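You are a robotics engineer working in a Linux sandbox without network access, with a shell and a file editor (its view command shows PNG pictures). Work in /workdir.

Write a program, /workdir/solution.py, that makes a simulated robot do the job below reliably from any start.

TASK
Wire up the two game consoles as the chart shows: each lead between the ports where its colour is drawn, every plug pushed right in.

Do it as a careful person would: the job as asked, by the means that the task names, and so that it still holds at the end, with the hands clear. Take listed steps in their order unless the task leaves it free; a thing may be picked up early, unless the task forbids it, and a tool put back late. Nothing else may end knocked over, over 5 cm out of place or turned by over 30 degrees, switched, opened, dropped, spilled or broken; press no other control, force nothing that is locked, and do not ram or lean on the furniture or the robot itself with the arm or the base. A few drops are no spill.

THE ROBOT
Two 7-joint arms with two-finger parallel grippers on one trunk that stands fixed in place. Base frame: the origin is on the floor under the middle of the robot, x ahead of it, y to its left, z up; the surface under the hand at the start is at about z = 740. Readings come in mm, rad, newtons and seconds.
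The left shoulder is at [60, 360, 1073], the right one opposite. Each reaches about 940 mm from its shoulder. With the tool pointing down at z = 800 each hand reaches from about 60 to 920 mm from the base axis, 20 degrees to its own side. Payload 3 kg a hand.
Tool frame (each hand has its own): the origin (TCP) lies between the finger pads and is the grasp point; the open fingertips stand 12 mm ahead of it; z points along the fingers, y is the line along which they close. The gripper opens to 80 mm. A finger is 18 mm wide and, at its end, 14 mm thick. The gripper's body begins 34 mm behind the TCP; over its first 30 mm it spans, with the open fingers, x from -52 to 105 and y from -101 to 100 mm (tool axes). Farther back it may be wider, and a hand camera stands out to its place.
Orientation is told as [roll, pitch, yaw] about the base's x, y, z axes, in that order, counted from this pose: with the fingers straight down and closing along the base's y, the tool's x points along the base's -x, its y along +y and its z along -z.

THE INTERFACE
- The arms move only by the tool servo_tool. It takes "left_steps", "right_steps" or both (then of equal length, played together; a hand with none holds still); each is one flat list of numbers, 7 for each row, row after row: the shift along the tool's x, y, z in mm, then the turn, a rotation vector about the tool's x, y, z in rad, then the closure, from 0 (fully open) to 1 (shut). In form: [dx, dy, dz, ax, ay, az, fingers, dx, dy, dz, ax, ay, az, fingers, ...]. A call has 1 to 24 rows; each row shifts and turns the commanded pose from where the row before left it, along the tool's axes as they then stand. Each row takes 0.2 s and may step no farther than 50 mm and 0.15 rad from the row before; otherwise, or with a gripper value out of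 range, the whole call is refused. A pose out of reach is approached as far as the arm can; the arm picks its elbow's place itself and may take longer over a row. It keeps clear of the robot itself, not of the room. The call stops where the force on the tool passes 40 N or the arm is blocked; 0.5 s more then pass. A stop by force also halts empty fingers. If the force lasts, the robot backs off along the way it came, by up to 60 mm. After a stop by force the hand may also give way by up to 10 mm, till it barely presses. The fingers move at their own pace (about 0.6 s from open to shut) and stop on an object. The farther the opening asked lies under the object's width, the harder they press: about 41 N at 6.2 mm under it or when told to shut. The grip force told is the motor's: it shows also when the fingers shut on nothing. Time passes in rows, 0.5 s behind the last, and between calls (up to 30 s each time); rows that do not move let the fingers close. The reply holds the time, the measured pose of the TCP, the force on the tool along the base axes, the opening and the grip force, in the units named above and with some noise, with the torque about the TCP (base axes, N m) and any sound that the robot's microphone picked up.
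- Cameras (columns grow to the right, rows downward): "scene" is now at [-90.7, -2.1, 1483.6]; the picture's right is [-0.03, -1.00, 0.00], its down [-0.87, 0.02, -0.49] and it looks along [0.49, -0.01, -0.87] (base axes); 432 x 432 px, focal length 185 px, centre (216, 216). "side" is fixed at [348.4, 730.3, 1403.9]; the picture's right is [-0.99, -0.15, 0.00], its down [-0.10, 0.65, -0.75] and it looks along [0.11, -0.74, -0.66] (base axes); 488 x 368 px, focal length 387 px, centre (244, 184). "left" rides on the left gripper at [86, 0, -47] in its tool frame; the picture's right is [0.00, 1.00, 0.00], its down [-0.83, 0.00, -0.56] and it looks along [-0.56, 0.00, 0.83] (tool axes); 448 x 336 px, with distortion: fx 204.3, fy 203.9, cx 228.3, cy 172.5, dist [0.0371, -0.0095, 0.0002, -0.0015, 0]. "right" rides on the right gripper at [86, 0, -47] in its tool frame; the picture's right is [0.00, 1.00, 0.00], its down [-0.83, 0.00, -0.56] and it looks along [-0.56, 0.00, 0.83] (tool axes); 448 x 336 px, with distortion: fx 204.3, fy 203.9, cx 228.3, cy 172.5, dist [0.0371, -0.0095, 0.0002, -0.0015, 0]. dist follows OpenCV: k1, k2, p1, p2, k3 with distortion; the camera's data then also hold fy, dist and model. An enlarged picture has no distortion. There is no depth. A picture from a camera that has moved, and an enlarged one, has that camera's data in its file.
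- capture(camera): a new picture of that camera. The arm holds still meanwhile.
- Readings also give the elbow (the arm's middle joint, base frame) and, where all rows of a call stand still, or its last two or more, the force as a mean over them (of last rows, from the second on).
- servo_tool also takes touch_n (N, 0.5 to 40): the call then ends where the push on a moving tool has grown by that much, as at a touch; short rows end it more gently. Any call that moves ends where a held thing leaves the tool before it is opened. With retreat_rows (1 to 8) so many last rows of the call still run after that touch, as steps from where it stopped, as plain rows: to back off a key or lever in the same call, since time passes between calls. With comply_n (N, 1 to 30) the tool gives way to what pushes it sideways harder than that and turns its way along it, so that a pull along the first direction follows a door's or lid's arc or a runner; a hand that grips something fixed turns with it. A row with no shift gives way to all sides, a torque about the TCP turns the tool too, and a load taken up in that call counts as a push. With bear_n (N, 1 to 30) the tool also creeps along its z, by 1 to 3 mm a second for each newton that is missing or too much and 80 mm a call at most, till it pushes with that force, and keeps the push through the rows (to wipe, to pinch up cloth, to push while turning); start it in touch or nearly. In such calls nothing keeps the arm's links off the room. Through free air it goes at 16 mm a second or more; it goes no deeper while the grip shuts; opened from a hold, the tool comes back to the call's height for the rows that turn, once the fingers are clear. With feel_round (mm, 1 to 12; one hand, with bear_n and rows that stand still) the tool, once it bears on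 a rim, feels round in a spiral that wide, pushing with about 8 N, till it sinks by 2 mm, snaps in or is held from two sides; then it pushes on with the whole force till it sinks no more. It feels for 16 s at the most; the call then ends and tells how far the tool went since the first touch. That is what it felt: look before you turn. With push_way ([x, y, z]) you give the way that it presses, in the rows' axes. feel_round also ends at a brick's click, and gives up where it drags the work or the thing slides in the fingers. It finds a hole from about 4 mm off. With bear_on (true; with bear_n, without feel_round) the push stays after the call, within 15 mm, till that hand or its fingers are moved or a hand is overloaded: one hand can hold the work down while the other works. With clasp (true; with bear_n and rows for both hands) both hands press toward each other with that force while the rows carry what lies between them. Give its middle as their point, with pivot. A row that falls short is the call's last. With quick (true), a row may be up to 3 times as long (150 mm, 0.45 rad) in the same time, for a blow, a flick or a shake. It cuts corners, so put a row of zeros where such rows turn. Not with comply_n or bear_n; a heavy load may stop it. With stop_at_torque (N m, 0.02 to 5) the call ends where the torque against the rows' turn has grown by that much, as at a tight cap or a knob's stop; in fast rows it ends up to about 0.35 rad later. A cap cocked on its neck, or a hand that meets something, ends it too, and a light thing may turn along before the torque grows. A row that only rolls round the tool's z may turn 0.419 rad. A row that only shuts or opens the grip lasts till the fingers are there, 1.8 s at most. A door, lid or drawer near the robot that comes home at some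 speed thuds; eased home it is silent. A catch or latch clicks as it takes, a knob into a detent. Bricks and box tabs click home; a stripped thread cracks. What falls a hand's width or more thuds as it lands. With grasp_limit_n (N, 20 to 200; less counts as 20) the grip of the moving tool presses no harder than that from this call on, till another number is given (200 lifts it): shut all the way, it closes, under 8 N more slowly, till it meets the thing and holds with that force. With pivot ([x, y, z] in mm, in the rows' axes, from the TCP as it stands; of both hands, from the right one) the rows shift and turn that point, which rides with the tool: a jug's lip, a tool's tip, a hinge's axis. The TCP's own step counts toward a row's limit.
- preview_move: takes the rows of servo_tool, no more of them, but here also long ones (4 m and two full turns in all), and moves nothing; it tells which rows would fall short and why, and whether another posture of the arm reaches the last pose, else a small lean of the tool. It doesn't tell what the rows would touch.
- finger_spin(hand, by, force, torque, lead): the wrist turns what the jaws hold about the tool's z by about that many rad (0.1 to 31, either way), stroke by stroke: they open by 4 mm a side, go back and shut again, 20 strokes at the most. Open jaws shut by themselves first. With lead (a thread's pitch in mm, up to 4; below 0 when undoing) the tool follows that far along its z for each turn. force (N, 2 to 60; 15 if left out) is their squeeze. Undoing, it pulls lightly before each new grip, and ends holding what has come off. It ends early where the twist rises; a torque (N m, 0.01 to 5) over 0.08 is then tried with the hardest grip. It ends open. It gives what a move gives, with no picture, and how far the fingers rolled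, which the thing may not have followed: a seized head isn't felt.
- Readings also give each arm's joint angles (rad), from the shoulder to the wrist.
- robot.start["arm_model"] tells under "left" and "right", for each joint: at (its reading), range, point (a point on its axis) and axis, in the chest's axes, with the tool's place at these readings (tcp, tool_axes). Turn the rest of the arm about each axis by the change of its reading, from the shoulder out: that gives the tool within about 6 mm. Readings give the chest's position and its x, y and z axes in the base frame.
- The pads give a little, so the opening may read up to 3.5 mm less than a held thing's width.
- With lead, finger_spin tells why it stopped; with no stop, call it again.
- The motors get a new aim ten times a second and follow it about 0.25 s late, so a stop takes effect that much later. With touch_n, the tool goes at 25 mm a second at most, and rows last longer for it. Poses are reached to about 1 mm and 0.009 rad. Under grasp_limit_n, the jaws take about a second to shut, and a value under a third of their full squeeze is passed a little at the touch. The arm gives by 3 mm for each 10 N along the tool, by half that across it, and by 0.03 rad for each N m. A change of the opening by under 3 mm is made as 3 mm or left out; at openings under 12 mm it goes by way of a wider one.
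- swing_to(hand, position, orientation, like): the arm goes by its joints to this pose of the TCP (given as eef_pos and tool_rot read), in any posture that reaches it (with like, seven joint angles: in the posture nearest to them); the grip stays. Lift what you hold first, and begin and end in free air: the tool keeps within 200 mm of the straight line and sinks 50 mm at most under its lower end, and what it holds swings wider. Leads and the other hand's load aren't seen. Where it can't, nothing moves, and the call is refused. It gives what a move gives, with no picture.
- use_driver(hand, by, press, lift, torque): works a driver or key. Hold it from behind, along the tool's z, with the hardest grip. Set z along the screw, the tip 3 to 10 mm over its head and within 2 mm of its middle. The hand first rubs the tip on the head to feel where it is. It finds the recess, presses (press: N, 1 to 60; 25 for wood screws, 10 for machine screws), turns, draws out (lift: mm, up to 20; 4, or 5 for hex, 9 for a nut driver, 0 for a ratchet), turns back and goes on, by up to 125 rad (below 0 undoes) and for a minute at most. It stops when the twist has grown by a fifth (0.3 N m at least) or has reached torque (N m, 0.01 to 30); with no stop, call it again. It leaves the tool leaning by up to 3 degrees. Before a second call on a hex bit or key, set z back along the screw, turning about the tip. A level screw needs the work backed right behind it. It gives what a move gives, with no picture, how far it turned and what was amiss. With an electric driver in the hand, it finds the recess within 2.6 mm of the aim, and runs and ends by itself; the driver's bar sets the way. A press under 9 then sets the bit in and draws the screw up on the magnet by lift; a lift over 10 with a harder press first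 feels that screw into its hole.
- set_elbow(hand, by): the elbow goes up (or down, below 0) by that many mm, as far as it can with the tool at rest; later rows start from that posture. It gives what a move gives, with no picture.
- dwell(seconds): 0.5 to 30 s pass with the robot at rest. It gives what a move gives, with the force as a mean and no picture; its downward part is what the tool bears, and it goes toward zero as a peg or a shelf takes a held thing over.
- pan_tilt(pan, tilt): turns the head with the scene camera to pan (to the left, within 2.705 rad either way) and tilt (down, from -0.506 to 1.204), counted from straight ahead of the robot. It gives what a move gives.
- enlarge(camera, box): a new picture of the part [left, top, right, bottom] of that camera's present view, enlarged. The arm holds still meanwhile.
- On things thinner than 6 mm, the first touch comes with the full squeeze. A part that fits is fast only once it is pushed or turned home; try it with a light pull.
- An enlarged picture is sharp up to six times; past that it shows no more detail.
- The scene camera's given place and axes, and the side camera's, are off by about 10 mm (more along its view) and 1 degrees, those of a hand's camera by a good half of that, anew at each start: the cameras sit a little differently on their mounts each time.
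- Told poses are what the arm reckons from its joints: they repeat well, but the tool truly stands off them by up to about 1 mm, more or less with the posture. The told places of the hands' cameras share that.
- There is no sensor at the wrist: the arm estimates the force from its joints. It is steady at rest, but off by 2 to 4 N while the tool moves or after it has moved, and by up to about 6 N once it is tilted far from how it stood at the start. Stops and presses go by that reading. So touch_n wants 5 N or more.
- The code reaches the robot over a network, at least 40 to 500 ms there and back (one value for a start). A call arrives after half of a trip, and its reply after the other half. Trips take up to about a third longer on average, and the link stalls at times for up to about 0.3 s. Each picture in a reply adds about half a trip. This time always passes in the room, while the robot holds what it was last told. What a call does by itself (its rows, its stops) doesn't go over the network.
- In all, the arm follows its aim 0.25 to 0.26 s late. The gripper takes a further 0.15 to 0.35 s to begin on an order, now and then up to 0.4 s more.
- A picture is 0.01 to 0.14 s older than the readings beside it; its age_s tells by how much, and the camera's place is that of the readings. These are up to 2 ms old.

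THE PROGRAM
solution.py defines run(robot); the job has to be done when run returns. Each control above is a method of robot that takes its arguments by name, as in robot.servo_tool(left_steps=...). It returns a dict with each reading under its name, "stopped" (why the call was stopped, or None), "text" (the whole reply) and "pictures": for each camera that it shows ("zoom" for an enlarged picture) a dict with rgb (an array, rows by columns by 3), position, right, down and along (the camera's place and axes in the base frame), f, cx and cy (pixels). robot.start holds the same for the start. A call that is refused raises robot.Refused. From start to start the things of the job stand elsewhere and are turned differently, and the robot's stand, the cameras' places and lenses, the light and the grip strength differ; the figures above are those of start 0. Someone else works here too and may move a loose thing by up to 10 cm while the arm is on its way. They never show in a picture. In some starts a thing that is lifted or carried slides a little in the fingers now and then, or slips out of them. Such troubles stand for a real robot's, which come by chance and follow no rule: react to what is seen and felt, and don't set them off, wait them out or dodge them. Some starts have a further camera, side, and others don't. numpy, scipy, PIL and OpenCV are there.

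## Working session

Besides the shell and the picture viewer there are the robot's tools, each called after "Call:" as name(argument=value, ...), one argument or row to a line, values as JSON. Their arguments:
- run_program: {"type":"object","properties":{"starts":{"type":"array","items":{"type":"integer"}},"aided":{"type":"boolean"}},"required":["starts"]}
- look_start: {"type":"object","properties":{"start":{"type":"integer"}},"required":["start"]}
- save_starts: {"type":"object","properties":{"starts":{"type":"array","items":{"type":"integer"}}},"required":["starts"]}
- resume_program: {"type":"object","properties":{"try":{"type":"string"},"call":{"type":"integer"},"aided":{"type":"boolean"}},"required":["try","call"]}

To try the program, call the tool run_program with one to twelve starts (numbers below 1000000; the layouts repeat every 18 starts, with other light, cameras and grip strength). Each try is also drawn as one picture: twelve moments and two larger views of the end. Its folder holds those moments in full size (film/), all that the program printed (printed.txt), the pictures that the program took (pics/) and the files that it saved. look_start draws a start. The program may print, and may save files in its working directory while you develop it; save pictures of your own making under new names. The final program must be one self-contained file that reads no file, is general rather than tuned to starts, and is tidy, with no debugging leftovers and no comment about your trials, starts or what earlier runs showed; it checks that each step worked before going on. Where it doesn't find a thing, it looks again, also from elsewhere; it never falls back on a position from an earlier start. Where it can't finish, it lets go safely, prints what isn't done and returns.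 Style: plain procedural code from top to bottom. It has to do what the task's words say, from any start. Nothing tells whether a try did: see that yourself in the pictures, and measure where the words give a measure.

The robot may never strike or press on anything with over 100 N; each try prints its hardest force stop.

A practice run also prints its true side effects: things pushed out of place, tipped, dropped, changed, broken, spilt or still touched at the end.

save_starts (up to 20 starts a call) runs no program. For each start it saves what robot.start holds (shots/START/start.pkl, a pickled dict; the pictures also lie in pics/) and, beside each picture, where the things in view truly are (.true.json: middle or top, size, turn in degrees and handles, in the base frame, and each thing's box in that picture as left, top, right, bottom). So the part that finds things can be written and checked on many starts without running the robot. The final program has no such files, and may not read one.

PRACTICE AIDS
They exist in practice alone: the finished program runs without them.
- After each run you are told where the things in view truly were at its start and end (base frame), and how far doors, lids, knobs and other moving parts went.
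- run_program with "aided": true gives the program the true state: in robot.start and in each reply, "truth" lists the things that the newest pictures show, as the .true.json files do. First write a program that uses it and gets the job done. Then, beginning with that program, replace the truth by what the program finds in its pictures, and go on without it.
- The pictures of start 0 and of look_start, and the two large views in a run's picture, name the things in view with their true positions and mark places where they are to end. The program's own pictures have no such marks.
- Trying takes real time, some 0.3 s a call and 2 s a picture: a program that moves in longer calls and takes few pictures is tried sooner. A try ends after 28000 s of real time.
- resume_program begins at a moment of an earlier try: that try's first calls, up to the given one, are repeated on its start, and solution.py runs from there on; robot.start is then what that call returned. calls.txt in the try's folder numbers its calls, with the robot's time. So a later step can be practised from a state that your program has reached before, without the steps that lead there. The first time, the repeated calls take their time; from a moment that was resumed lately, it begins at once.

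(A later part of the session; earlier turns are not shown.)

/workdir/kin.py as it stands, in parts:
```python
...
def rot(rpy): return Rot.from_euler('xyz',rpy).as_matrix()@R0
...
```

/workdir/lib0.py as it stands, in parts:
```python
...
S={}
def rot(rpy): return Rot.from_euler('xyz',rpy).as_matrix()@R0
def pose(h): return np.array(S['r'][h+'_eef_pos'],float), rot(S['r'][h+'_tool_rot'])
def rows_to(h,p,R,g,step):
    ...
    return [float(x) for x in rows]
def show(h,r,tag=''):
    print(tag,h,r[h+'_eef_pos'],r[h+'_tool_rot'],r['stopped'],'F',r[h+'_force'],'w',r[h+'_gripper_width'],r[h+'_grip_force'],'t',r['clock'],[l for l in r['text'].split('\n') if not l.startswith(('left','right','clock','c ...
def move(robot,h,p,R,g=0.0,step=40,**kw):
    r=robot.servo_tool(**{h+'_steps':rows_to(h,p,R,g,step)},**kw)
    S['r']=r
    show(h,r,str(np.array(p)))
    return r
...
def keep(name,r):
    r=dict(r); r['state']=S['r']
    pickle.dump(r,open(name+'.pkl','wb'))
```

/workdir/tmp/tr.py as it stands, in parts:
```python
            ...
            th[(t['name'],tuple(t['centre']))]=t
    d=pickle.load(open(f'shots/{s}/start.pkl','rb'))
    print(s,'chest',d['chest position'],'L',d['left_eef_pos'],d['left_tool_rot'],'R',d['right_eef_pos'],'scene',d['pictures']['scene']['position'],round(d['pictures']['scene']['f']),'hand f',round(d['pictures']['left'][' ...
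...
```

View /workdir/tmp/a.png

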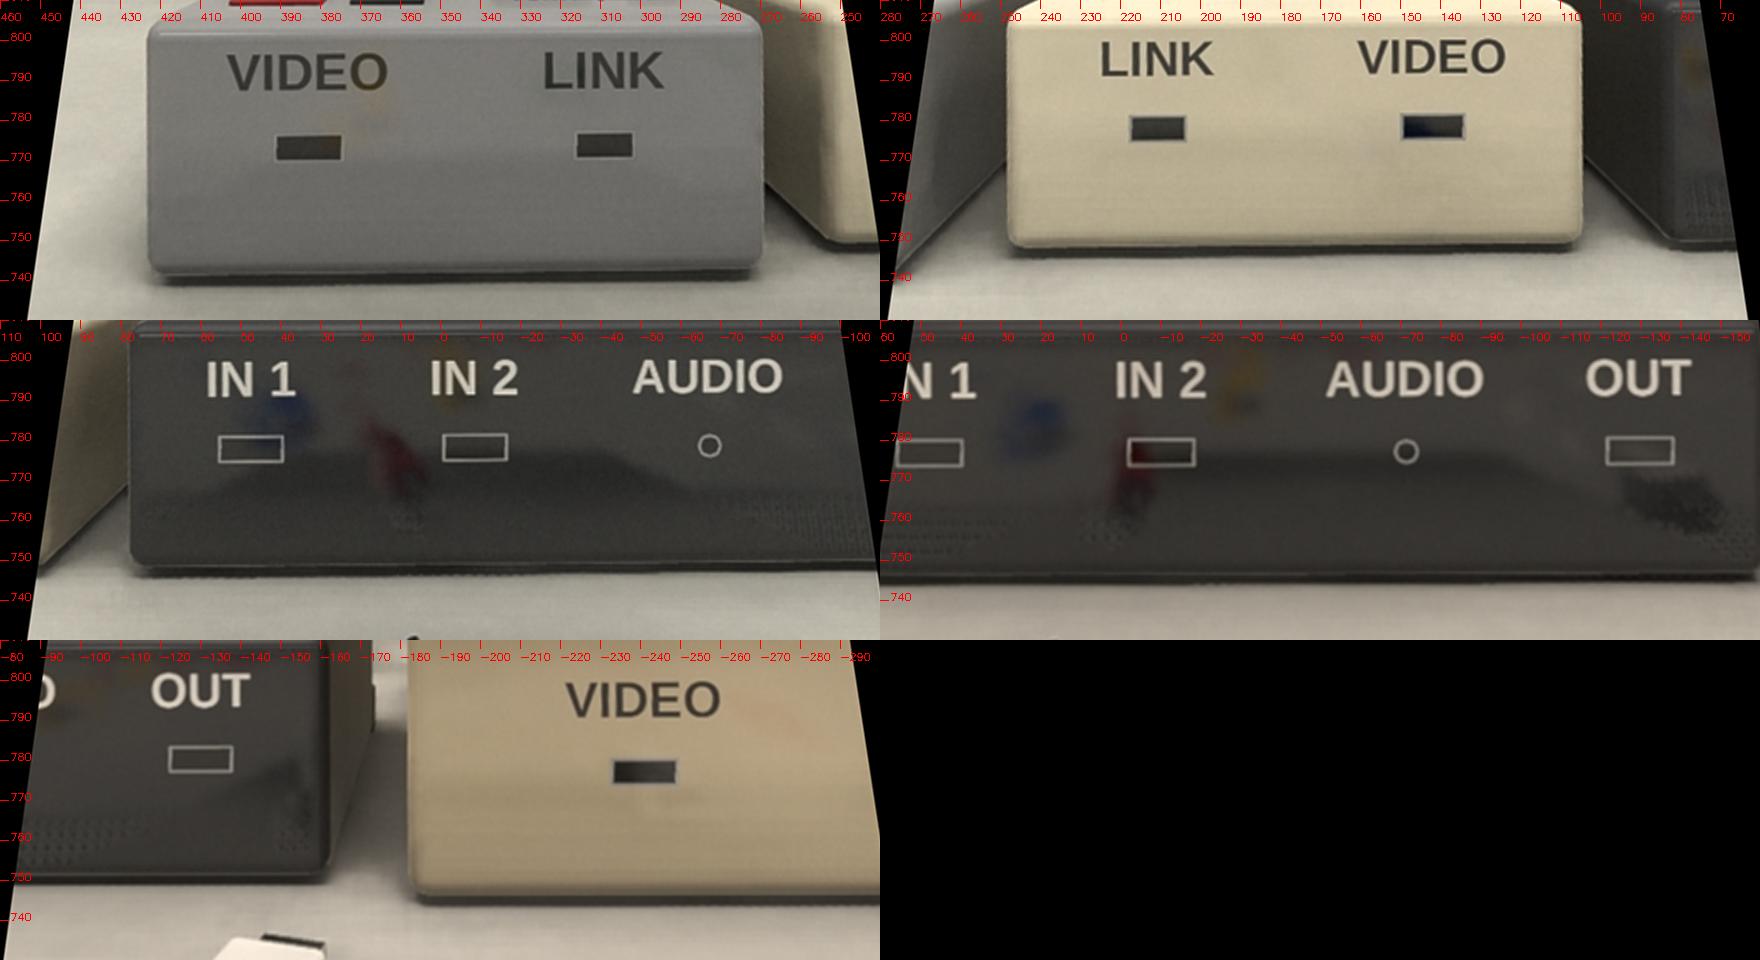

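```bash
cd /workdir
cat >> lib0.py <<'E'
def cam_of(h):
    p,R=pose(h)
    return p+R@np.array([86,0,-47.5]),R@np.array([0,1.,0]),R@np.array([-0.827,0,-0.562]),R@np.array([-0.562,0,0.827])
def zoom(robot,h,P,k,name):
    c,r,d,a=cam_of(h);q=np.array(P)-c
    u=228.3+204.3*(q@r)/(q@a);v=172.5+204*(q@d)/(q@a)
    w,hh=224/k,168/k
    u=np.clip(u,w,448-w);v=np.clip(v,hh,336-hh)
    r=robot.enlarge(camera=h,box=[float(u-w),float(v-hh),float(u+w),float(v+hh)])
    keep(name,r);return r
def settle(robot,h,g=0):
    r=robot.servo_tool(**{h+'_steps':[0,0,0,0,0,0,g]*2});S['r']=r
E
cat lib0.py > solution.py; cat >> solution.py <<'E'
def run(robot):
    S['r']=robot.start
    for h,sg in (('left',1),('right',-1)):
        move(robot,h,[430,sg*380,1060],rot([0,0,0]))
    r=robot.enlarge(camera='scene',box=[108,40,324,256]); keep('scene2',r)
    T={t['name']:t for t in r['truth']}
    r=robot.capture(camera='scene'); keep('scene1',r)
    T.update({t['name']:t for t in r['truth']})
    if 'small monitor' in T: F=T['small monitor']['centre'][0]-100; Y=T['small monitor']['centre'][1]+268
    else: F=T['cream console']['centre'][0]-85; Y=T['cream console']['centre'][1]-175
    print('F',F,Y)
    for h,sg in (('left',1),('right',-1)):
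        move(robot,h,[450,sg*130,1050],rot([0,0,0]))
        keep(h+'_high',robot.enlarge(camera=h,box=[0,0,448,336]))
        move(robot,h,[F-110,Y+sg*170,940],rot([0,0.25,0]))
        keep(h+'_over',robot.enlarge(camera=h,box=[0,0,448,336]))
        p,R=pose(h)
        zoom(robot,h,p+R@[0,45,0],4,h+'_f80a');zoom(robot,h,p+R@[0,-45,0],4,h+'_f80b')
        settle(robot,h,0.75);settle(robot,h,0.75);settle(robot,h,0.75)
        zoom(robot,h,p,3,h+'_f20')
        for i,y in enumerate((120,330)):
            move(robot,h,[F-100,Y+sg*y,860],rot([0,-0.1,0]))
            settle(robot,h)
            zoom(robot,h,[F,Y+sg*y,770],1.7,h+f'_row{i}')
        tgt=np.array([F,Y+(176 if sg>0 else -100),772])
        for i,(t,yaw,roll,dist,dz) in enumerate([(0.1,0,0,75,60),(0.1,0.6,0,125,70),(0.1,-0.6,0,125,70),(-0.3,0,0,60,120),(0.4,0,0,70,40),(0.1,0,0.35,90,80),(0.1,0,-0.35,90,80)]):
            move(robot,h,tgt+[-dist*np.cos(yaw),-dist*np.sin(yaw),dz],rot([roll,-t,yaw]))
            settle(robot,h)
            zoom(robot,h,tgt,2.5,h+f'_ba{i}')
        move(robot,h,[F-100,Y+sg*170,940],rot([0,0,0]))
        move(robot,h,[430,sg*380,1060],rot([0,0,0]))
    h='right'
    like=[-1.6,1.1,1.0,2.6,-2.45,0.7,1.35]
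    r=robot.swing_to(hand=h,position=[F-80,-350+Y,900],orientation=[0,-0.5,0],like=like);S['r']=r;show(h,r);print(r['right_joint angles'])
    for P in ([F-60,-420+Y,782],[F-130,-330+Y,782],[F-60,-240+Y,782],[F-130,-140+Y,782],[F-60,-420+Y,782]):
        r=move(robot,h,P,rot([0,-0.5,0]));print(r['right_joint angles'],r['right_elbow'])
    keep('spk',robot.enlarge(camera=h,box=[0,0,448,336]))
    robot.capture(camera='side')
E
```

```text
(no output)
```

Call:
run_program(
  starts=[9,4,2],
  aided=true,
)

```text
start 9: the program crashed; ended at 4 s after 4 calls; force stops 0; side effects: none; picture: runs/004_start9/film.png
truly, at the start (base frame, mm): yellow lead middle [289.0, 213.0, 742.0]; yellow plug middle [451.0, 391.0, 746.0], turned -94.0 degrees; yellow plug middle [407.0, 4.0, 746.0], turned -97.0 degrees; green lead middle [286.0, 262.0, 745.0]; green plug middle [369.0, 317.0, 745.0], turned -85.0 degrees; green plug middle [371.0, 217.0, 745.0], turned -86.0 degrees; blue lead middle [331.0, 118.0, 743.0]; blue plug middle [410.0, 172.0, 746.0], turned -85.0 degrees; blue plug middle [419.0, 79.0, 746.0], turned -85.0 degrees; red lead middle [281.0, -247.0, 742.0]; red plug middle [396.0, -50.0, 746.0], turned -82.0 degrees; red plug middle [443.0, -407.0, 746.0], turned -82.0 degrees; white lead middle [374.0, -150.0, 743.0]; white plug middle [475.0, -142.0, 746.0], turned -119.0 degrees; white plug middle [421.0, -240.0, 746.0], turned -119.0 degrees; small monitor middle [597.0, -268.0, 841.0], turned -91.0 degrees
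truly, at the end (base frame, mm): yellow lead middle [289.0, 213.0, 742.0]; yellow plug middle [451.0, 391.0, 746.0], turned -94.0 degrees; yellow plug middle [407.0, 4.0, 746.0], turned -97.0 degrees; green lead middle [286.0, 262.0, 745.0]; green plug middle [369.0, 317.0, 745.0], turned -85.0 degrees; green plug middle [371.0, 217.0, 745.0], turned -86.0 degrees; blue lead middle [331.0, 118.0, 743.0]; blue plug middle [410.0, 172.0, 746.0], turned -85.0 degrees; blue plug middle [419.0, 79.0, 746.0], turned -85.0 degrees; red lead middle [281.0, -247.0, 742.0]; red plug middle [396.0, -50.0, 746.0], turned -82.0 degrees; red plug middle [443.0, -407.0, 746.0], turned -82.0 degrees; white lead middle [374.0, -150.0, 743.0]; white plug middle [475.0, -142.0, 746.0], turned -119.0 degrees; white plug middle [421.0, -240.0, 746.0], turned -119.0 degrees; speaker middle [581.0, -442.0, 826.0], turned -98.0 degrees
[ 430  380 1060] left [429.4, 379.9, 1059.4] [-0.004, -0.002, 0.0] None F [1.2, -0.3, -0.6] w 79.9 0.0 t 1.8 []
[ 430 -380 1060] right [429.0, -380.4, 1059.8] [0.0, -0.002, 0.0] None F [1.7, -1.2, 0.4] w 79.9 0.1 t 3.7 []
Traceback (most recent call last):
  File "solution.py", line 54, in run
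    else: F=T['cream console']['centre'][0]-85; Y=T['cream console']['centre'][1]-175
            ~^^^^^^^^^^^^^^^^^
KeyError: 'cream console'

start 4: the program crashed; ended at 4 s after 4 calls; force stops 0; side effects: none; picture: runs/004_start4/film.png
truly, at the start (base frame, mm): yellow lead middle [482.0, 241.0, 742.0]; yellow plug middle [637.0, 424.0, 746.0], turned -95.0 degrees; yellow plug middle [605.0, 35.0, 746.0], turned -95.0 degrees; green lead middle [499.0, 324.0, 743.0]; green plug middle [597.0, 330.0, 745.0], turned -117.0 degrees; green plug middle [552.0, 241.0, 745.0], turned -117.0 degrees; blue lead middle [562.0, 129.0, 743.0]; blue plug middle [644.0, 180.0, 746.0], turned -88.0 degrees; blue plug middle [648.0, 87.0, 746.0], turned -88.0 degrees; red lead middle [455.0, -189.0, 741.0]; red plug middle [625.0, -37.0, 746.0], turned -100.0 degrees; red plug middle [561.0, -390.0, 746.0], turned -100.0 degrees; white lead middle [562.0, -137.0, 743.0]; white plug middle [656.0, -101.0, 746.0], turned -103.0 degrees; white plug middle [632.0, -209.0, 746.0], turned -103.0 degrees; small monitor middle [822.0, -220.0, 841.0], turned -90.0 degrees
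truly, at the end (base frame, mm): yellow lead middle [482.0, 241.0, 742.0]; yellow plug middle [637.0, 424.0, 746.0], turned -95.0 degrees; yellow plug middle [605.0, 35.0, 746.0], turned -95.0 degrees; green lead middle [499.0, 324.0, 743.0]; green plug middle [597.0, 330.0, 745.0], turned -117.0 degrees; green plug middle [552.0, 241.0, 745.0], turned -117.0 degrees; blue lead middle [562.0, 129.0, 743.0]; blue plug middle [644.0, 180.0, 746.0], turned -88.0 degrees; blue plug middle [648.0, 87.0, 746.0], turned -88.0 degrees; red lead middle [455.0, -189.0, 741.0]; red plug middle [625.0, -37.0, 746.0], turned -100.0 degrees; red plug middle [561.0, -390.0, 746.0], turned -100.0 degrees; white lead middle [562.0, -137.0, 743.0]; white plug middle [656.0, -101.0, 746.0], turned -103.0 degrees; white plug middle [632.0, -209.0, 746.0], turned -103.0 degrees; speaker middle [790.0, -380.0, 826.0], turned -90.0 degrees
[ 430  380 1060] left [429.9, 380.7, 1059.6] [-0.002, -0.005, 0.0] None F [1.8, -1.1, 1.0] w 80.0 0.1 t 1.4 []
[ 430 -380 1060] right [429.5, -379.6, 1059.9] [0.002, -0.003, 0.0] None F [0.2, 1.3, 0.4] w 80.0 0.0 t 3.5 []
Traceback (most recent call last):
  File "solution.py", line 54, in run
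    else: F=T['cream console']['centre'][0]-85; Y=T['cream console']['centre'][1]-175
            ~^^^^^^^^^^^^^^^^^
KeyError: 'cream console'

start 2: the program crashed; ended at 6 s after 4 calls; force stops 0; side effects: none; picture: runs/004_start2/film.png
truly, at the start (base frame, mm): yellow lead middle [347.0, 132.0, 740.0]; yellow plug middle [438.0, 354.0, 746.0], turned -77.0 degrees; yellow plug middle [527.0, -26.0, 746.0], turned -77.0 degrees; green lead middle [403.0, 224.0, 743.0]; green plug middle [464.0, 301.0, 745.0], turned -69.0 degrees; green plug middle [500.0, 208.0, 745.0], turned -69.0 degrees; blue lead middle [467.0, 118.0, 743.0]; blue plug middle [557.0, 150.0, 746.0], turned -100.0 degrees; blue plug middle [542.0, 58.0, 746.0], turned -100.0 degrees; red lead middle [384.0, -239.0, 742.0]; red plug middle [566.0, -101.0, 746.0], turned -105.0 degrees; red plug middle [473.0, -449.0, 746.0], turned -105.0 degrees; white lead middle [454.0, -265.0, 743.0]; white plug middle [511.0, -181.0, 746.0], turned -67.0 degrees; white plug middle [554.0, -284.0, 746.0], turned -67.0 degrees; small monitor middle [725.0, -268.0, 841.0], turned -90.0 degrees
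truly, at the end (base frame, mm): yellow lead middle [347.0, 132.0, 740.0]; yellow plug middle [438.0, 354.0, 746.0], turned -77.0 degrees; yellow plug middle [527.0, -26.0, 746.0], turned -77.0 degrees; green lead middle [403.0, 224.0, 743.0]; green plug middle [464.0, 301.0, 745.0], turned -69.0 degrees; green plug middle [500.0, 208.0, 745.0], turned -69.0 degrees; blue lead middle [467.0, 118.0, 743.0]; blue plug middle [557.0, 150.0, 746.0], turned -100.0 degrees; blue plug middle [542.0, 58.0, 746.0], turned -100.0 degrees; red lead middle [384.0, -239.0, 742.0]; red plug middle [566.0, -101.0, 746.0], turned -105.0 degrees; red plug middle [473.0, -449.0, 746.0], turned -105.0 degrees; white lead middle [454.0, -265.0, 743.0]; white plug middle [511.0, -181.0, 746.0], turned -67.0 degrees; white plug middle [554.0, -284.0, 746.0], turned -67.0 degrees; speaker middle [668.0, -449.0, 826.0], turned -102.0 degrees
[ 430  380 1060] left [429.9, 379.6, 1059.5] [-0.004, 0.0, 0.0] None F [0.2, -0.4, -1.5] w 80.0 0.0 t 1.9 []
[ 430 -380 1060] right [430.6, -380.3, 1059.6] [0.0, 0.0, 0.0] None F [0.9, -0.4, 0.4] w 80.0 0.1 t 5.0 []
Traceback (most recent call last):
  File "solution.py", line 54, in run
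    else: F=T['cream console']['centre'][0]-85; Y=T['cream console']['centre'][1]-175
            ~^^^^^^^^^^^^^^^^^
KeyError: 'cream console'
```

```bash
cd /workdir
python3 - <<'E'
s=open('solution.py').read()
s=s.replace("    T={t['name']:t for t in r['truth']}\n","    T={t['name']:t for t in robot.start['truth']}\n").replace("    T.update({t['name']:t for t in r['truth']})\n","")
s=s.replace("def show(h,r,tag=''):\n    print(","LOG=open('log.txt','w')\ndef print(*a): LOG.write(' '.join(str(x) for x in a)+'\\n');LOG.flush()\ndef show(h,r,tag=''):\n    print(")
open('solution.py','w').write(s)
s=open('lib0.py').read()
s=s.replace("def show(h,r,tag=''):\n    print(","LOG=open('log.txt','w')\ndef print(*a): LOG.write(' '.join(str(x) for x in a)+'\\n');LOG.flush()\ndef show(h,r,tag=''):\n    print(")
open('lib0.py','w').write(s)
E
```

```text
(no output)
```

Call:
run_program(
  starts=[9,4,2],
  aided=true,
)

```text
start 9: the program crashed; ended at 93 s after 83 calls; force stops 0; side effects: none; picture: runs/005_start9/film.png
truly, at the start (base frame, mm): yellow lead middle [289.0, 213.0, 742.0]; yellow plug middle [451.0, 391.0, 746.0], turned -94.0 degrees; yellow plug middle [407.0, 4.0, 746.0], turned -97.0 degrees; green lead middle [286.0, 262.0, 745.0]; green plug middle [369.0, 317.0, 745.0], turned -85.0 degrees; green plug middle [371.0, 217.0, 745.0], turned -86.0 degrees; blue lead middle [331.0, 118.0, 743.0]; blue plug middle [410.0, 172.0, 746.0], turned -85.0 degrees; blue plug middle [419.0, 79.0, 746.0], turned -85.0 degrees; red lead middle [281.0, -247.0, 742.0]; red plug middle [396.0, -50.0, 746.0], turned -82.0 degrees; red plug middle [443.0, -407.0, 746.0], turned -82.0 degrees; white lead middle [374.0, -150.0, 743.0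]; white plug middle [475.0, -142.0, 746.0], turned -119.0 degrees; white plug middle [421.0, -240.0, 746.0], turned -119.0 degrees; small monitor middle [597.0, -268.0, 841.0], turned -91.0 degrees
truly, at the end (base frame, mm): yellow lead middle [289.0, 213.0, 742.0]; yellow plug middle [451.0, 391.0, 746.0], turned -94.0 degrees; yellow plug middle [407.0, 4.0, 746.0], turned -97.0 degrees; green lead middle [286.0, 262.0, 745.0]; green plug middle [369.0, 317.0, 745.0], turned -85.0 degrees; green plug middle [371.0, 217.0, 745.0], turned -86.0 degrees; blue lead middle [331.0, 118.0, 743.0]; blue plug middle [410.0, 172.0, 746.0], turned -85.0 degrees; blue plug middle [419.0, 79.0, 746.0], turned -85.0 degrees; red lead middle [281.0, -247.0, 742.0]; red plug middle [396.0, -50.0, 746.0], turned -82.0 degrees; red plug middle [443.0, -407.0, 746.0], turned -82.0 degrees; white lead middle [374.0, -150.0, 743.0]; white plug middle [475.0, -142.0, 746.0], turned -119.0 degrees; white plug middle [421.0, -240.0, 746.0], turned -119.0 degrees; speaker middle [581.0, -442.0, 826.0], turned -98.0 degrees
Traceback (most recent call last):
  File "solution.py", line 79, in run
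    r=robot.swing_to(hand=h,position=[F-80,-350+Y,900],orientation=[0,-0.5,0],like=like);S['r']=r;show(h,r);print(r['right_joint angles'])
Refused: it found no way there; nothing moved

start 4: the program ran to its end; ended at 106 s after 90 calls; force stops 0; side effects: none; picture: runs/005_start4/film.png
truly, at the start (base frame, mm): yellow lead middle [482.0, 241.0, 742.0]; yellow plug middle [637.0, 424.0, 746.0], turned -95.0 degrees; yellow plug middle [605.0, 35.0, 746.0], turned -95.0 degrees; green lead middle [499.0, 324.0, 743.0]; green plug middle [597.0, 330.0, 745.0], turned -117.0 degrees; green plug middle [552.0, 241.0, 745.0], turned -117.0 degrees; blue lead middle [562.0, 129.0, 743.0]; blue plug middle [644.0, 180.0, 746.0], turned -88.0 degrees; blue plug middle [648.0, 87.0, 746.0], turned -88.0 degrees; red lead middle [455.0, -189.0, 741.0]; red plug middle [625.0, -37.0, 746.0], turned -100.0 degrees; red plug middle [561.0, -390.0, 746.0], turned -100.0 degrees; white lead middle [562.0, -137.0, 743.0]; white plug middle [656.0, -101.0, 746.0], turned -103.0 degrees; white plug middle [632.0, -209.0, 746.0], turned -103.0 degrees; small monitor middle [822.0, -220.0, 841.0], turned -90.0 degrees
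truly, at the end (base frame, mm): yellow lead middle [482.0, 241.0, 742.0]; yellow plug middle [637.0, 424.0, 746.0], turned -95.0 degrees; yellow plug middle [605.0, 35.0, 746.0], turned -95.0 degrees; green lead middle [499.0, 324.0, 743.0]; green plug middle [597.0, 330.0, 745.0], turned -117.0 degrees; green plug middle [552.0, 241.0, 745.0], turned -117.0 degrees; blue lead middle [562.0, 129.0, 743.0]; blue plug middle [644.0, 180.0, 746.0], turned -88.0 degrees; blue plug middle [648.0, 87.0, 746.0], turned -88.0 degrees; red lead middle [455.0, -189.0, 741.0]; red plug middle [625.0, -37.0, 746.0], turned -100.0 degrees; red plug middle [561.0, -390.0, 746.0], turned -100.0 degrees; white lead middle [562.0, -137.0, 743.0]; white plug middle [656.0, -101.0, 746.0], turned -103.0 degrees; white plug middle [632.0, -209.0, 746.0], turned -103.0 degrees; speaker middle [790.0, -380.0, 826.0], turned -90.0 degrees

start 2: the program ran to its end; ended at 110 s after 90 calls; force stops 0; side effects: none; picture: runs/005_start2/film.png
truly, at the start (base frame, mm): yellow lead middle [347.0, 132.0, 740.0]; yellow plug middle [438.0, 354.0, 746.0], turned -77.0 degrees; yellow plug middle [527.0, -26.0, 746.0], turned -77.0 degrees; green lead middle [403.0, 224.0, 743.0]; green plug middle [464.0, 301.0, 745.0], turned -69.0 degrees; green plug middle [500.0, 208.0, 745.0], turned -69.0 degrees; blue lead middle [467.0, 118.0, 743.0]; blue plug middle [557.0, 150.0, 746.0], turned -100.0 degrees; blue plug middle [542.0, 58.0, 746.0], turned -100.0 degrees; red lead middle [384.0, -239.0, 742.0]; red plug middle [566.0, -101.0, 746.0], turned -105.0 degrees; red plug middle [473.0, -449.0, 746.0], turned -105.0 degrees; white lead middle [454.0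, -265.0, 743.0]; white plug middle [511.0, -181.0, 746.0], turned -67.0 degrees; white plug middle [554.0, -284.0, 746.0], turned -67.0 degrees; small monitor middle [725.0, -268.0, 841.0], turned -90.0 degrees
truly, at the end (base frame, mm): yellow lead middle [347.0, 132.0, 740.0]; yellow plug middle [438.0, 354.0, 746.0], turned -77.0 degrees; yellow plug middle [527.0, -26.0, 746.0], turned -77.0 degrees; green lead middle [403.0, 224.0, 743.0]; green plug middle [464.0, 301.0, 745.0], turned -69.0 degrees; green plug middle [500.0, 208.0, 745.0], turned -69.0 degrees; blue lead middle [467.0, 118.0, 743.0]; blue plug middle [557.0, 150.0, 746.0], turned -100.0 degrees; blue plug middle [542.0, 58.0, 746.0], turned -100.0 degrees; red lead middle [384.0, -239.0, 742.0]; red plug middle [566.0, -101.0, 746.0], turned -105.0 degrees; red plug middle [473.0, -449.0, 746.0], turned -105.0 degrees; white lead middle [454.0, -265.0, 743.0]; white plug middle [511.0, -181.0, 746.0], turned -67.0 degrees; white plug middle [554.0, -284.0, 746.0], turned -67.0 degrees; speaker middle [668.0, -449.0, 826.0], turned -102.0 degrees
```

```bash
cd /workdir; tail -12 runs/005_start2/log.txt | cut -c1-160; tail -12 runs/005_start4/log.txt | cut -c1-160 | grep -v right; head -30 runs/005_start9/log.txt | cut -c1-100 | sed -n 4,16p
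cat > tmp/pk.py <<'E'
import sys,pickle,cv2,numpy as np
out,cols,sc=sys.argv[1],int(sys.argv[2]),float(sys.argv[3])
ims=[]
for f in sys.argv[4:]:
    d=pickle.load(open(f,'rb'));p=list(d['pictures'].values())[0]
    im=p['rgb'][...,::-1]
    if 'scene' not in f: im=im[::-1,::-1]
    im=cv2.resize(im.copy(),None,fx=sc,fy=sc,interpolation=cv2.INTER_CUBIC if sc>=1 else cv2.INTER_AREA)
    cv2.putText(im,f[5:-4],(3,14),0,0.45,(0,0,255),1)
    ims.append(im)
H=max(i.shape[0] for i in ims);W=max(i.shape[1] for i in ims)
ims=[cv2.copyMakeBorder(i,0,H-i.shape[0]+2,0,W-i.shape[1]+2,0) for i in ims]
while len(ims)%cols: ims.append(ims[0]*0)
cv2.imwrite(out,np.vstack([np.hstack(ims[i:i+cols]) for i in range(0,len(ims),cols)]))
E
R=runs/005_start2; python3 tmp/pk.py tmp/a.png 4 1 $R/{left_high,right_high,left_over,right_over,left_f80a,left_f80b,left_f20,spk,left_row1,left_row0,right_row0,right_row1,left_ba1,left_ba3,right_ba4,right_ba5}.pkl
```

```text
 right [544.9, -350.1, 900.4] [-0.002, -0.5, -0.002] None F [0.5, -1.8, -1.2] w 80.0 0.0 t 99.0 []
[-1.642, 1.126, 1.496, 2.574, -1.878, 0.888, 1.143]
[ 565. -420.  782.] right [565.3, -419.5, 781.3] [0.0, -0.499, 0.002] None F [0.4, -2.1, -0.6] w 80.0 0.1 t 100.6 []
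[-1.567, 1.258, 1.15, 2.386, -2.166, 0.754, 1.096] [137.0, -670.9, 1138.0]
[ 495. -330.  782.] right [494.4, -330.1, 782.1] [-0.002, -0.501, -0.002] None F [1.0, -2.3, 0.7] w 80.0 0.1 t 102.0 []
[-1.548, 1.251, 1.176, 2.627, -2.309, 0.92, 1.361] [143.0, -668.1, 1142.1]
[ 565. -240.  782.] right [564.5, -241.1, 782.9] [0.0, -0.499, 0.0] None F [0.0, -3.0, 0.7] w 80.0 0.0 t 104.0 []
[-1.201, 1.368, 1.229, 2.403, -2.224, 1.058, 1.426] [246.9, -626.0, 1109.1]
[ 495. -140.  782.] right [494.9, -139.2, 781.2] [0.0, -0.499, 0.0] None F [-1.3, -2.6, -0.7] w 80.0 0.0 t 106.3 []
[-0.993, 1.41, 1.257, 2.499, -2.253, 1.264, 1.67] [298.0, -582.1, 1097.9]
[ 565. -420.  782.] right [566.3, -418.9, 782.0] [0.0, -0.499, 0.0] None F [0.6, -2.1, -1.5] w 80.0 0.1 t 109.4 []
[-1.562, 1.255, 1.15, 2.384, -2.162, 0.752, 1.1] [137.9, -669.9, 1139.3]
[-1.271, 1.115, 1.395, 2.26, -1.812, 0.894, 1.159]
[-1.237, 1.278, 1.133, 2.101, -2.035, 0.747, 1.114] [233.0, -630.9, 1131.1]
[-1.194, 1.237, 1.175, 2.323, -2.154, 0.895, 1.393] [245.0, -619.1, 1145.9]
[-0.888, 1.351, 1.197, 2.044, -2.077, 0.974, 1.382] [317.9, -555.8, 1112.8]
[-0.73, 1.349, 1.229, 2.147, -2.117, 1.122, 1.611] [346.0, -510.9, 1116.0]
[-1.229, 1.274, 1.136, 2.098, -2.032, 0.759, 1.115] [234.9, -629.1, 1132.0]
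[ 450  130 1050] left [449.9, 129.8, 1049.8] [0.004, 0.0, 0.002] None F [0.9, 0.6, 1.3] w 79.9 0.1 t
[387. 170. 940.] left [386.6, 170.1, 940.4] [-0.005, 0.248, -0.002] None F [0.4, 0.1, 1.2] w 79.9 0.
[397. 120. 860.] left [397.2, 120.2, 859.3] [-0.002, -0.096, -0.003] None F [0.3, -0.5, 1.0] w 79.9 
[397. 330. 860.] left [396.5, 329.7, 860.3] [-0.002, -0.098, 0.0] None F [1.5, -1.2, 1.4] w 79.9 0.0
[422. 176. 832.] left [421.9, 175.9, 832.3] [0.004, -0.096, 0.003] None F [0.2, 0.3, 2.3] w 79.9 0.1
[393.83 105.42 842.  ] left [394.3, 105.2, 841.4] [0.002, -0.105, 0.599] None F [0.7, 0.5, 0.4] w 79
[393.83 246.58 842.  ] left [392.5, 246.6, 841.6] [-0.002, -0.1, -0.597] None F [-0.9, -1.3, 2.7] w 
[437. 176. 892.] left [437.9, 175.0, 892.5] [0.004, 0.3, 0.0] None F [0.6, 0.4, 1.4] w 79.9 0.0 t 32
[427. 176. 812.] left [426.4, 174.8, 811.7] [-0.005, -0.398, 0.002] None F [0.0, -1.6, 1.0] w 79.9 0
[407. 176. 852.] left [407.5, 176.7, 852.3] [0.346, -0.103, -0.003] None F [-1.6, -0.6, -0.4] w 79.9
[407. 176. 852.] left [407.0, 175.3, 852.3] [-0.351, -0.098, 0.004] None F [1.8, 0.4, 3.3] w 79.9 0.
[397. 170. 940.] left [397.1, 170.6, 940.4] [0.0, -0.003, 0.0] None F [1.9, -0.8, 0.1] w 79.9 0.1 t 
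[ 430  380 1060] left [430.4, 378.6, 1059.6] [-0.002, -0.002, -0.002] None F [-0.3, -1.0, 2.4] w 79.
```

View /workdir/tmp/a.png

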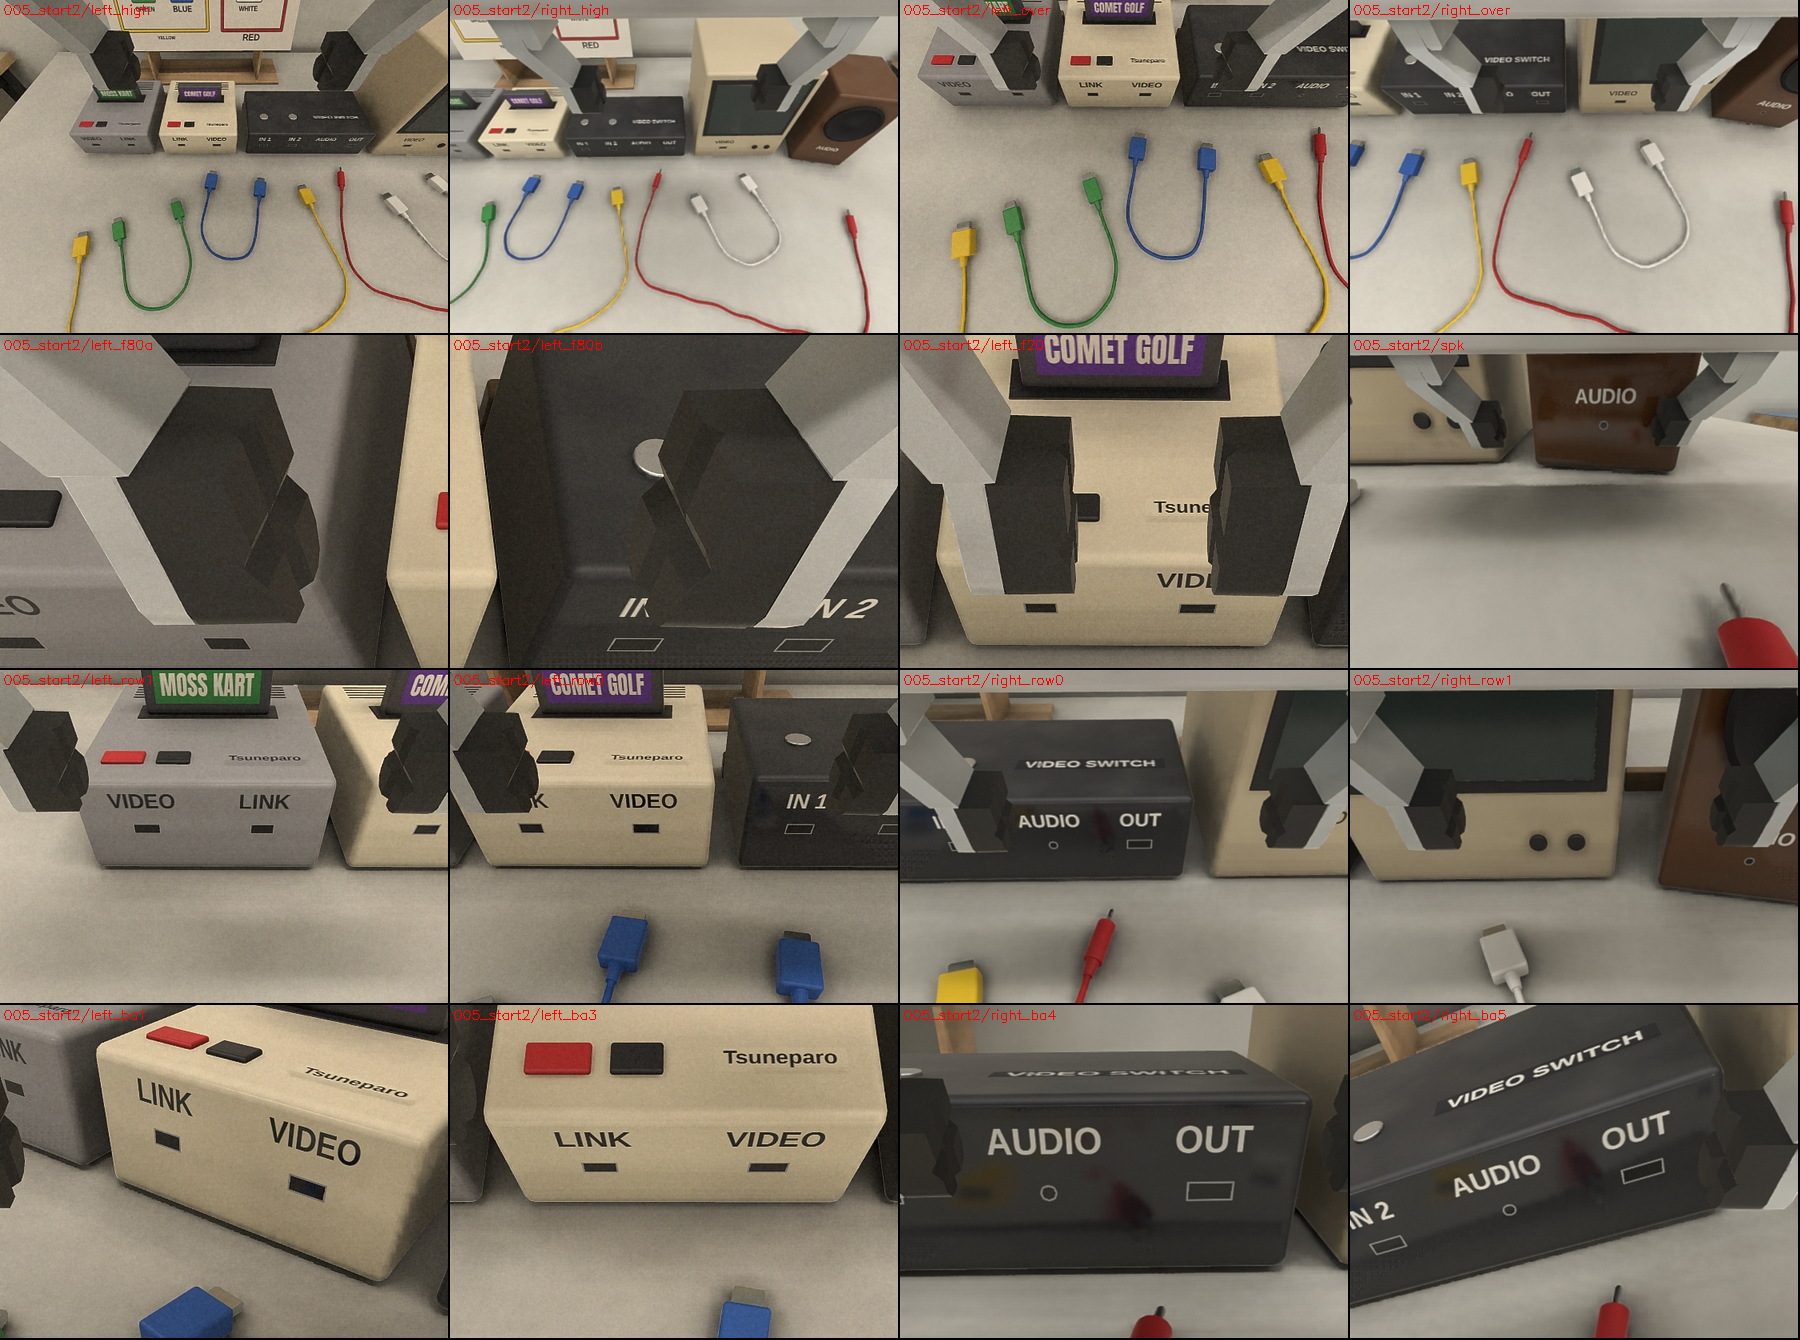

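```bash
cd /workdir; cat > tmp/c1.py <<'E'
import sys; sys.path.insert(0,'.')
from kin import *
import cv2
np.set_printoptions(precision=2,suppress=True,linewidth=200)
ims=[]
for s in range(18):
    d=pickle.load(open(f'shots/{s}/start.pkl','rb'))
    o=f'{s} '
    for h in ('left','right'):
        p=d['pictures'][h];R=rot(d[h+'_tool_rot'])
        o+=f"{(R.T@(p['position']-np.array(d[h+'_eef_pos']))).round(0)} {R.T@p['along']} f{p['f']:.0f} {p['rgb'].shape[:2]} | "
        im=cv2.resize(p['rgb'][::-1,::-1,::-1][:150].copy(),(224,75),interpolation=cv2.INTER_AREA);cv2.putText(im,f'{s}{h[0]}',(95,12),0,.45,(0,0,255));ims.append(im)
    print(o)
cv2.imwrite('tmp/a.png',np.vstack([np.hstack(ims[i:i+6]) for i in range(0,36,6)]))
for n in ('left_over','right_over','right_ba1','right_ba5','spk','right_f20','right_f80a'):
    d=pickle.load(open(f'runs/005_start2/{n}.pkl','rb'));h='left' if 'left' in n else 'right'
    p=d['pictures']['zoom'];st=d['state'];R=rot(st[h+'_tool_rot'])
    print(n,R.T@(p['position']-np.array(st[h+'_eef_pos'])),R.T@p['along'],p['f'],p['cx'],p['cy'],p['rgb'].shape,d['text'])
E
python3 tmp/c1.py
```

```text
0 [ 86.  -1. -48.] [-0.56  0.    0.83] f204 (336, 448) | [ 86.  -0. -48.] [-0.56  0.    0.83] f204 (336, 448) | 
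1 [ 85.  -1. -48.] [-0.56  0.    0.83] f204 (336, 448) | [ 86.   0. -48.] [-0.56  0.    0.83] f204 (336, 448) | 
2 [ 87.  -0. -47.] [-0.56  0.    0.83] f204 (336, 448) | [ 85.  -0. -47.] [-0.56  0.    0.83] f204 (336, 448) | 
3 [ 87.  -0. -48.] [-0.56 -0.    0.83] f204 (336, 448) | [ 86.   0. -48.] [-0.56 -0.    0.83] f204 (336, 448) | 
4 [ 87.  -1. -48.] [-0.56 -0.    0.83] f204 (336, 448) | [ 86.   0. -48.] [-0.56  0.    0.83] f204 (336, 448) | 
5 [ 85.  -1. -48.] [-0.56 -0.    0.83] f204 (336, 448) | [ 86.   0. -48.] [-0.56 -0.    0.83] f204 (336, 448) | 
6 [ 86.  -1. -48.] [-0.56  0.    0.83] f204 (336, 448) | [ 86.   0. -48.] [-0.56  0.    0.83] f204 (336, 448) | 
7 [ 84.   0. -47.] [-0.56 -0.    0.83] f204 (336, 448) | [ 86.   0. -48.] [-0.56 -0.    0.83] f204 (336, 448) | 
8 [ 85.   1. -48.] [-0.56 -0.    0.83] f204 (336, 448) | [ 86.  -0. -48.] [-0.56  0.    0.83] f204 (336, 448) | 
9 [ 84.   0. -47.] [-0.56  0.    0.83] f204 (336, 448) | [ 86.  -0. -48.] [-0.56  0.    0.83] f204 (336, 448) | 
10 [ 85.  -1. -48.] [-0.56 -0.    0.83] f204 (336, 448) | [ 86.  -0. -48.] [-0.56 -0.    0.83] f204 (336, 448) | 
11 [ 84.   0. -48.] [-0.56 -0.    0.83] f204 (336, 448) | [ 86.   0. -48.] [-0.56 -0.    0.83] f204 (336, 448) | 
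12 [ 86.  -1. -48.] [-0.56 -0.    0.83] f204 (336, 448) | [ 86.  -0. -48.] [-0.56 -0.    0.83] f204 (336, 448) | 
13 [ 87.  -1. -48.] [-0.56 -0.    0.83] f204 (336, 448) | [ 85.   0. -48.] [-0.56  0.    0.83] f204 (336, 448) | 
14 [ 86.  -1. -48.] [-0.56  0.    0.83] f204 (336, 448) | [ 86.   0. -48.] [-0.56 -0.    0.83] f204 (336, 448) | 
15 [ 85.   1. -48.] [-0.56 -0.    0.83] f204 (336, 448) | [ 86.  -0. -48.] [-0.56  0.    0.83] f204 (336, 448) | 
16 [ 87.  -0. -48.] [-0.56 -0.    0.83] f204 (336, 448) | [ 86.  -0. -48.] [-0.56 -0.    0.83] f204 (336, 448) | 
17 [ 86.   1. -48.] [-0.56 -0.    0.83] f204 (336, 448) | [ 86.  -0. -48.] [-0.56  0.    0.83] f204 (336, 448) | 
left_over [ 86.77  -0.64 -46.92] [-0.56  0.    0.83] 206.0 227.0 170.7 (333, 448, 3) 1.01 times; it has an f, cx and cy of its own
right_over [ 85.81  -0.26 -47.58] [-0.56  0.    0.83] 206.0 227.0 170.7 (333, 448, 3) 1.01 times; it has an f, cx and cy of its own
right_ba1 [ 85.48   0.17 -47.18] [-0.56  0.    0.83] 514.6 222.5 -52.3 (333, 448, 3) 2.52 times; it has an f, cx and cy of its own
right_ba5 [ 85.23   0.23 -47.08] [-0.56  0.    0.83] 512.8 298.0 2.5 (333, 448, 3) 2.51 times; it has an f, cx and cy of its own
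spk [ 84.88   0.1  -46.95] [-0.56  0.    0.83] 206.0 227.0 170.7 (333, 448, 3) 1.01 times; it has an f, cx and cy of its own
right_f20 [ 85.63   0.04 -47.31] [-0.56  0.    0.83] 616.9 227.7 -140.7 (333, 448, 3) 3.02 times; it has an f, cx and cy of its own
right_f80a [ 85.81  -0.36 -47.58] [-0.56  0.    0.83] 820.2 -190.3 -242.3 (333, 448, 3) 4.01 times; it has an f, cx and cy of its own
```

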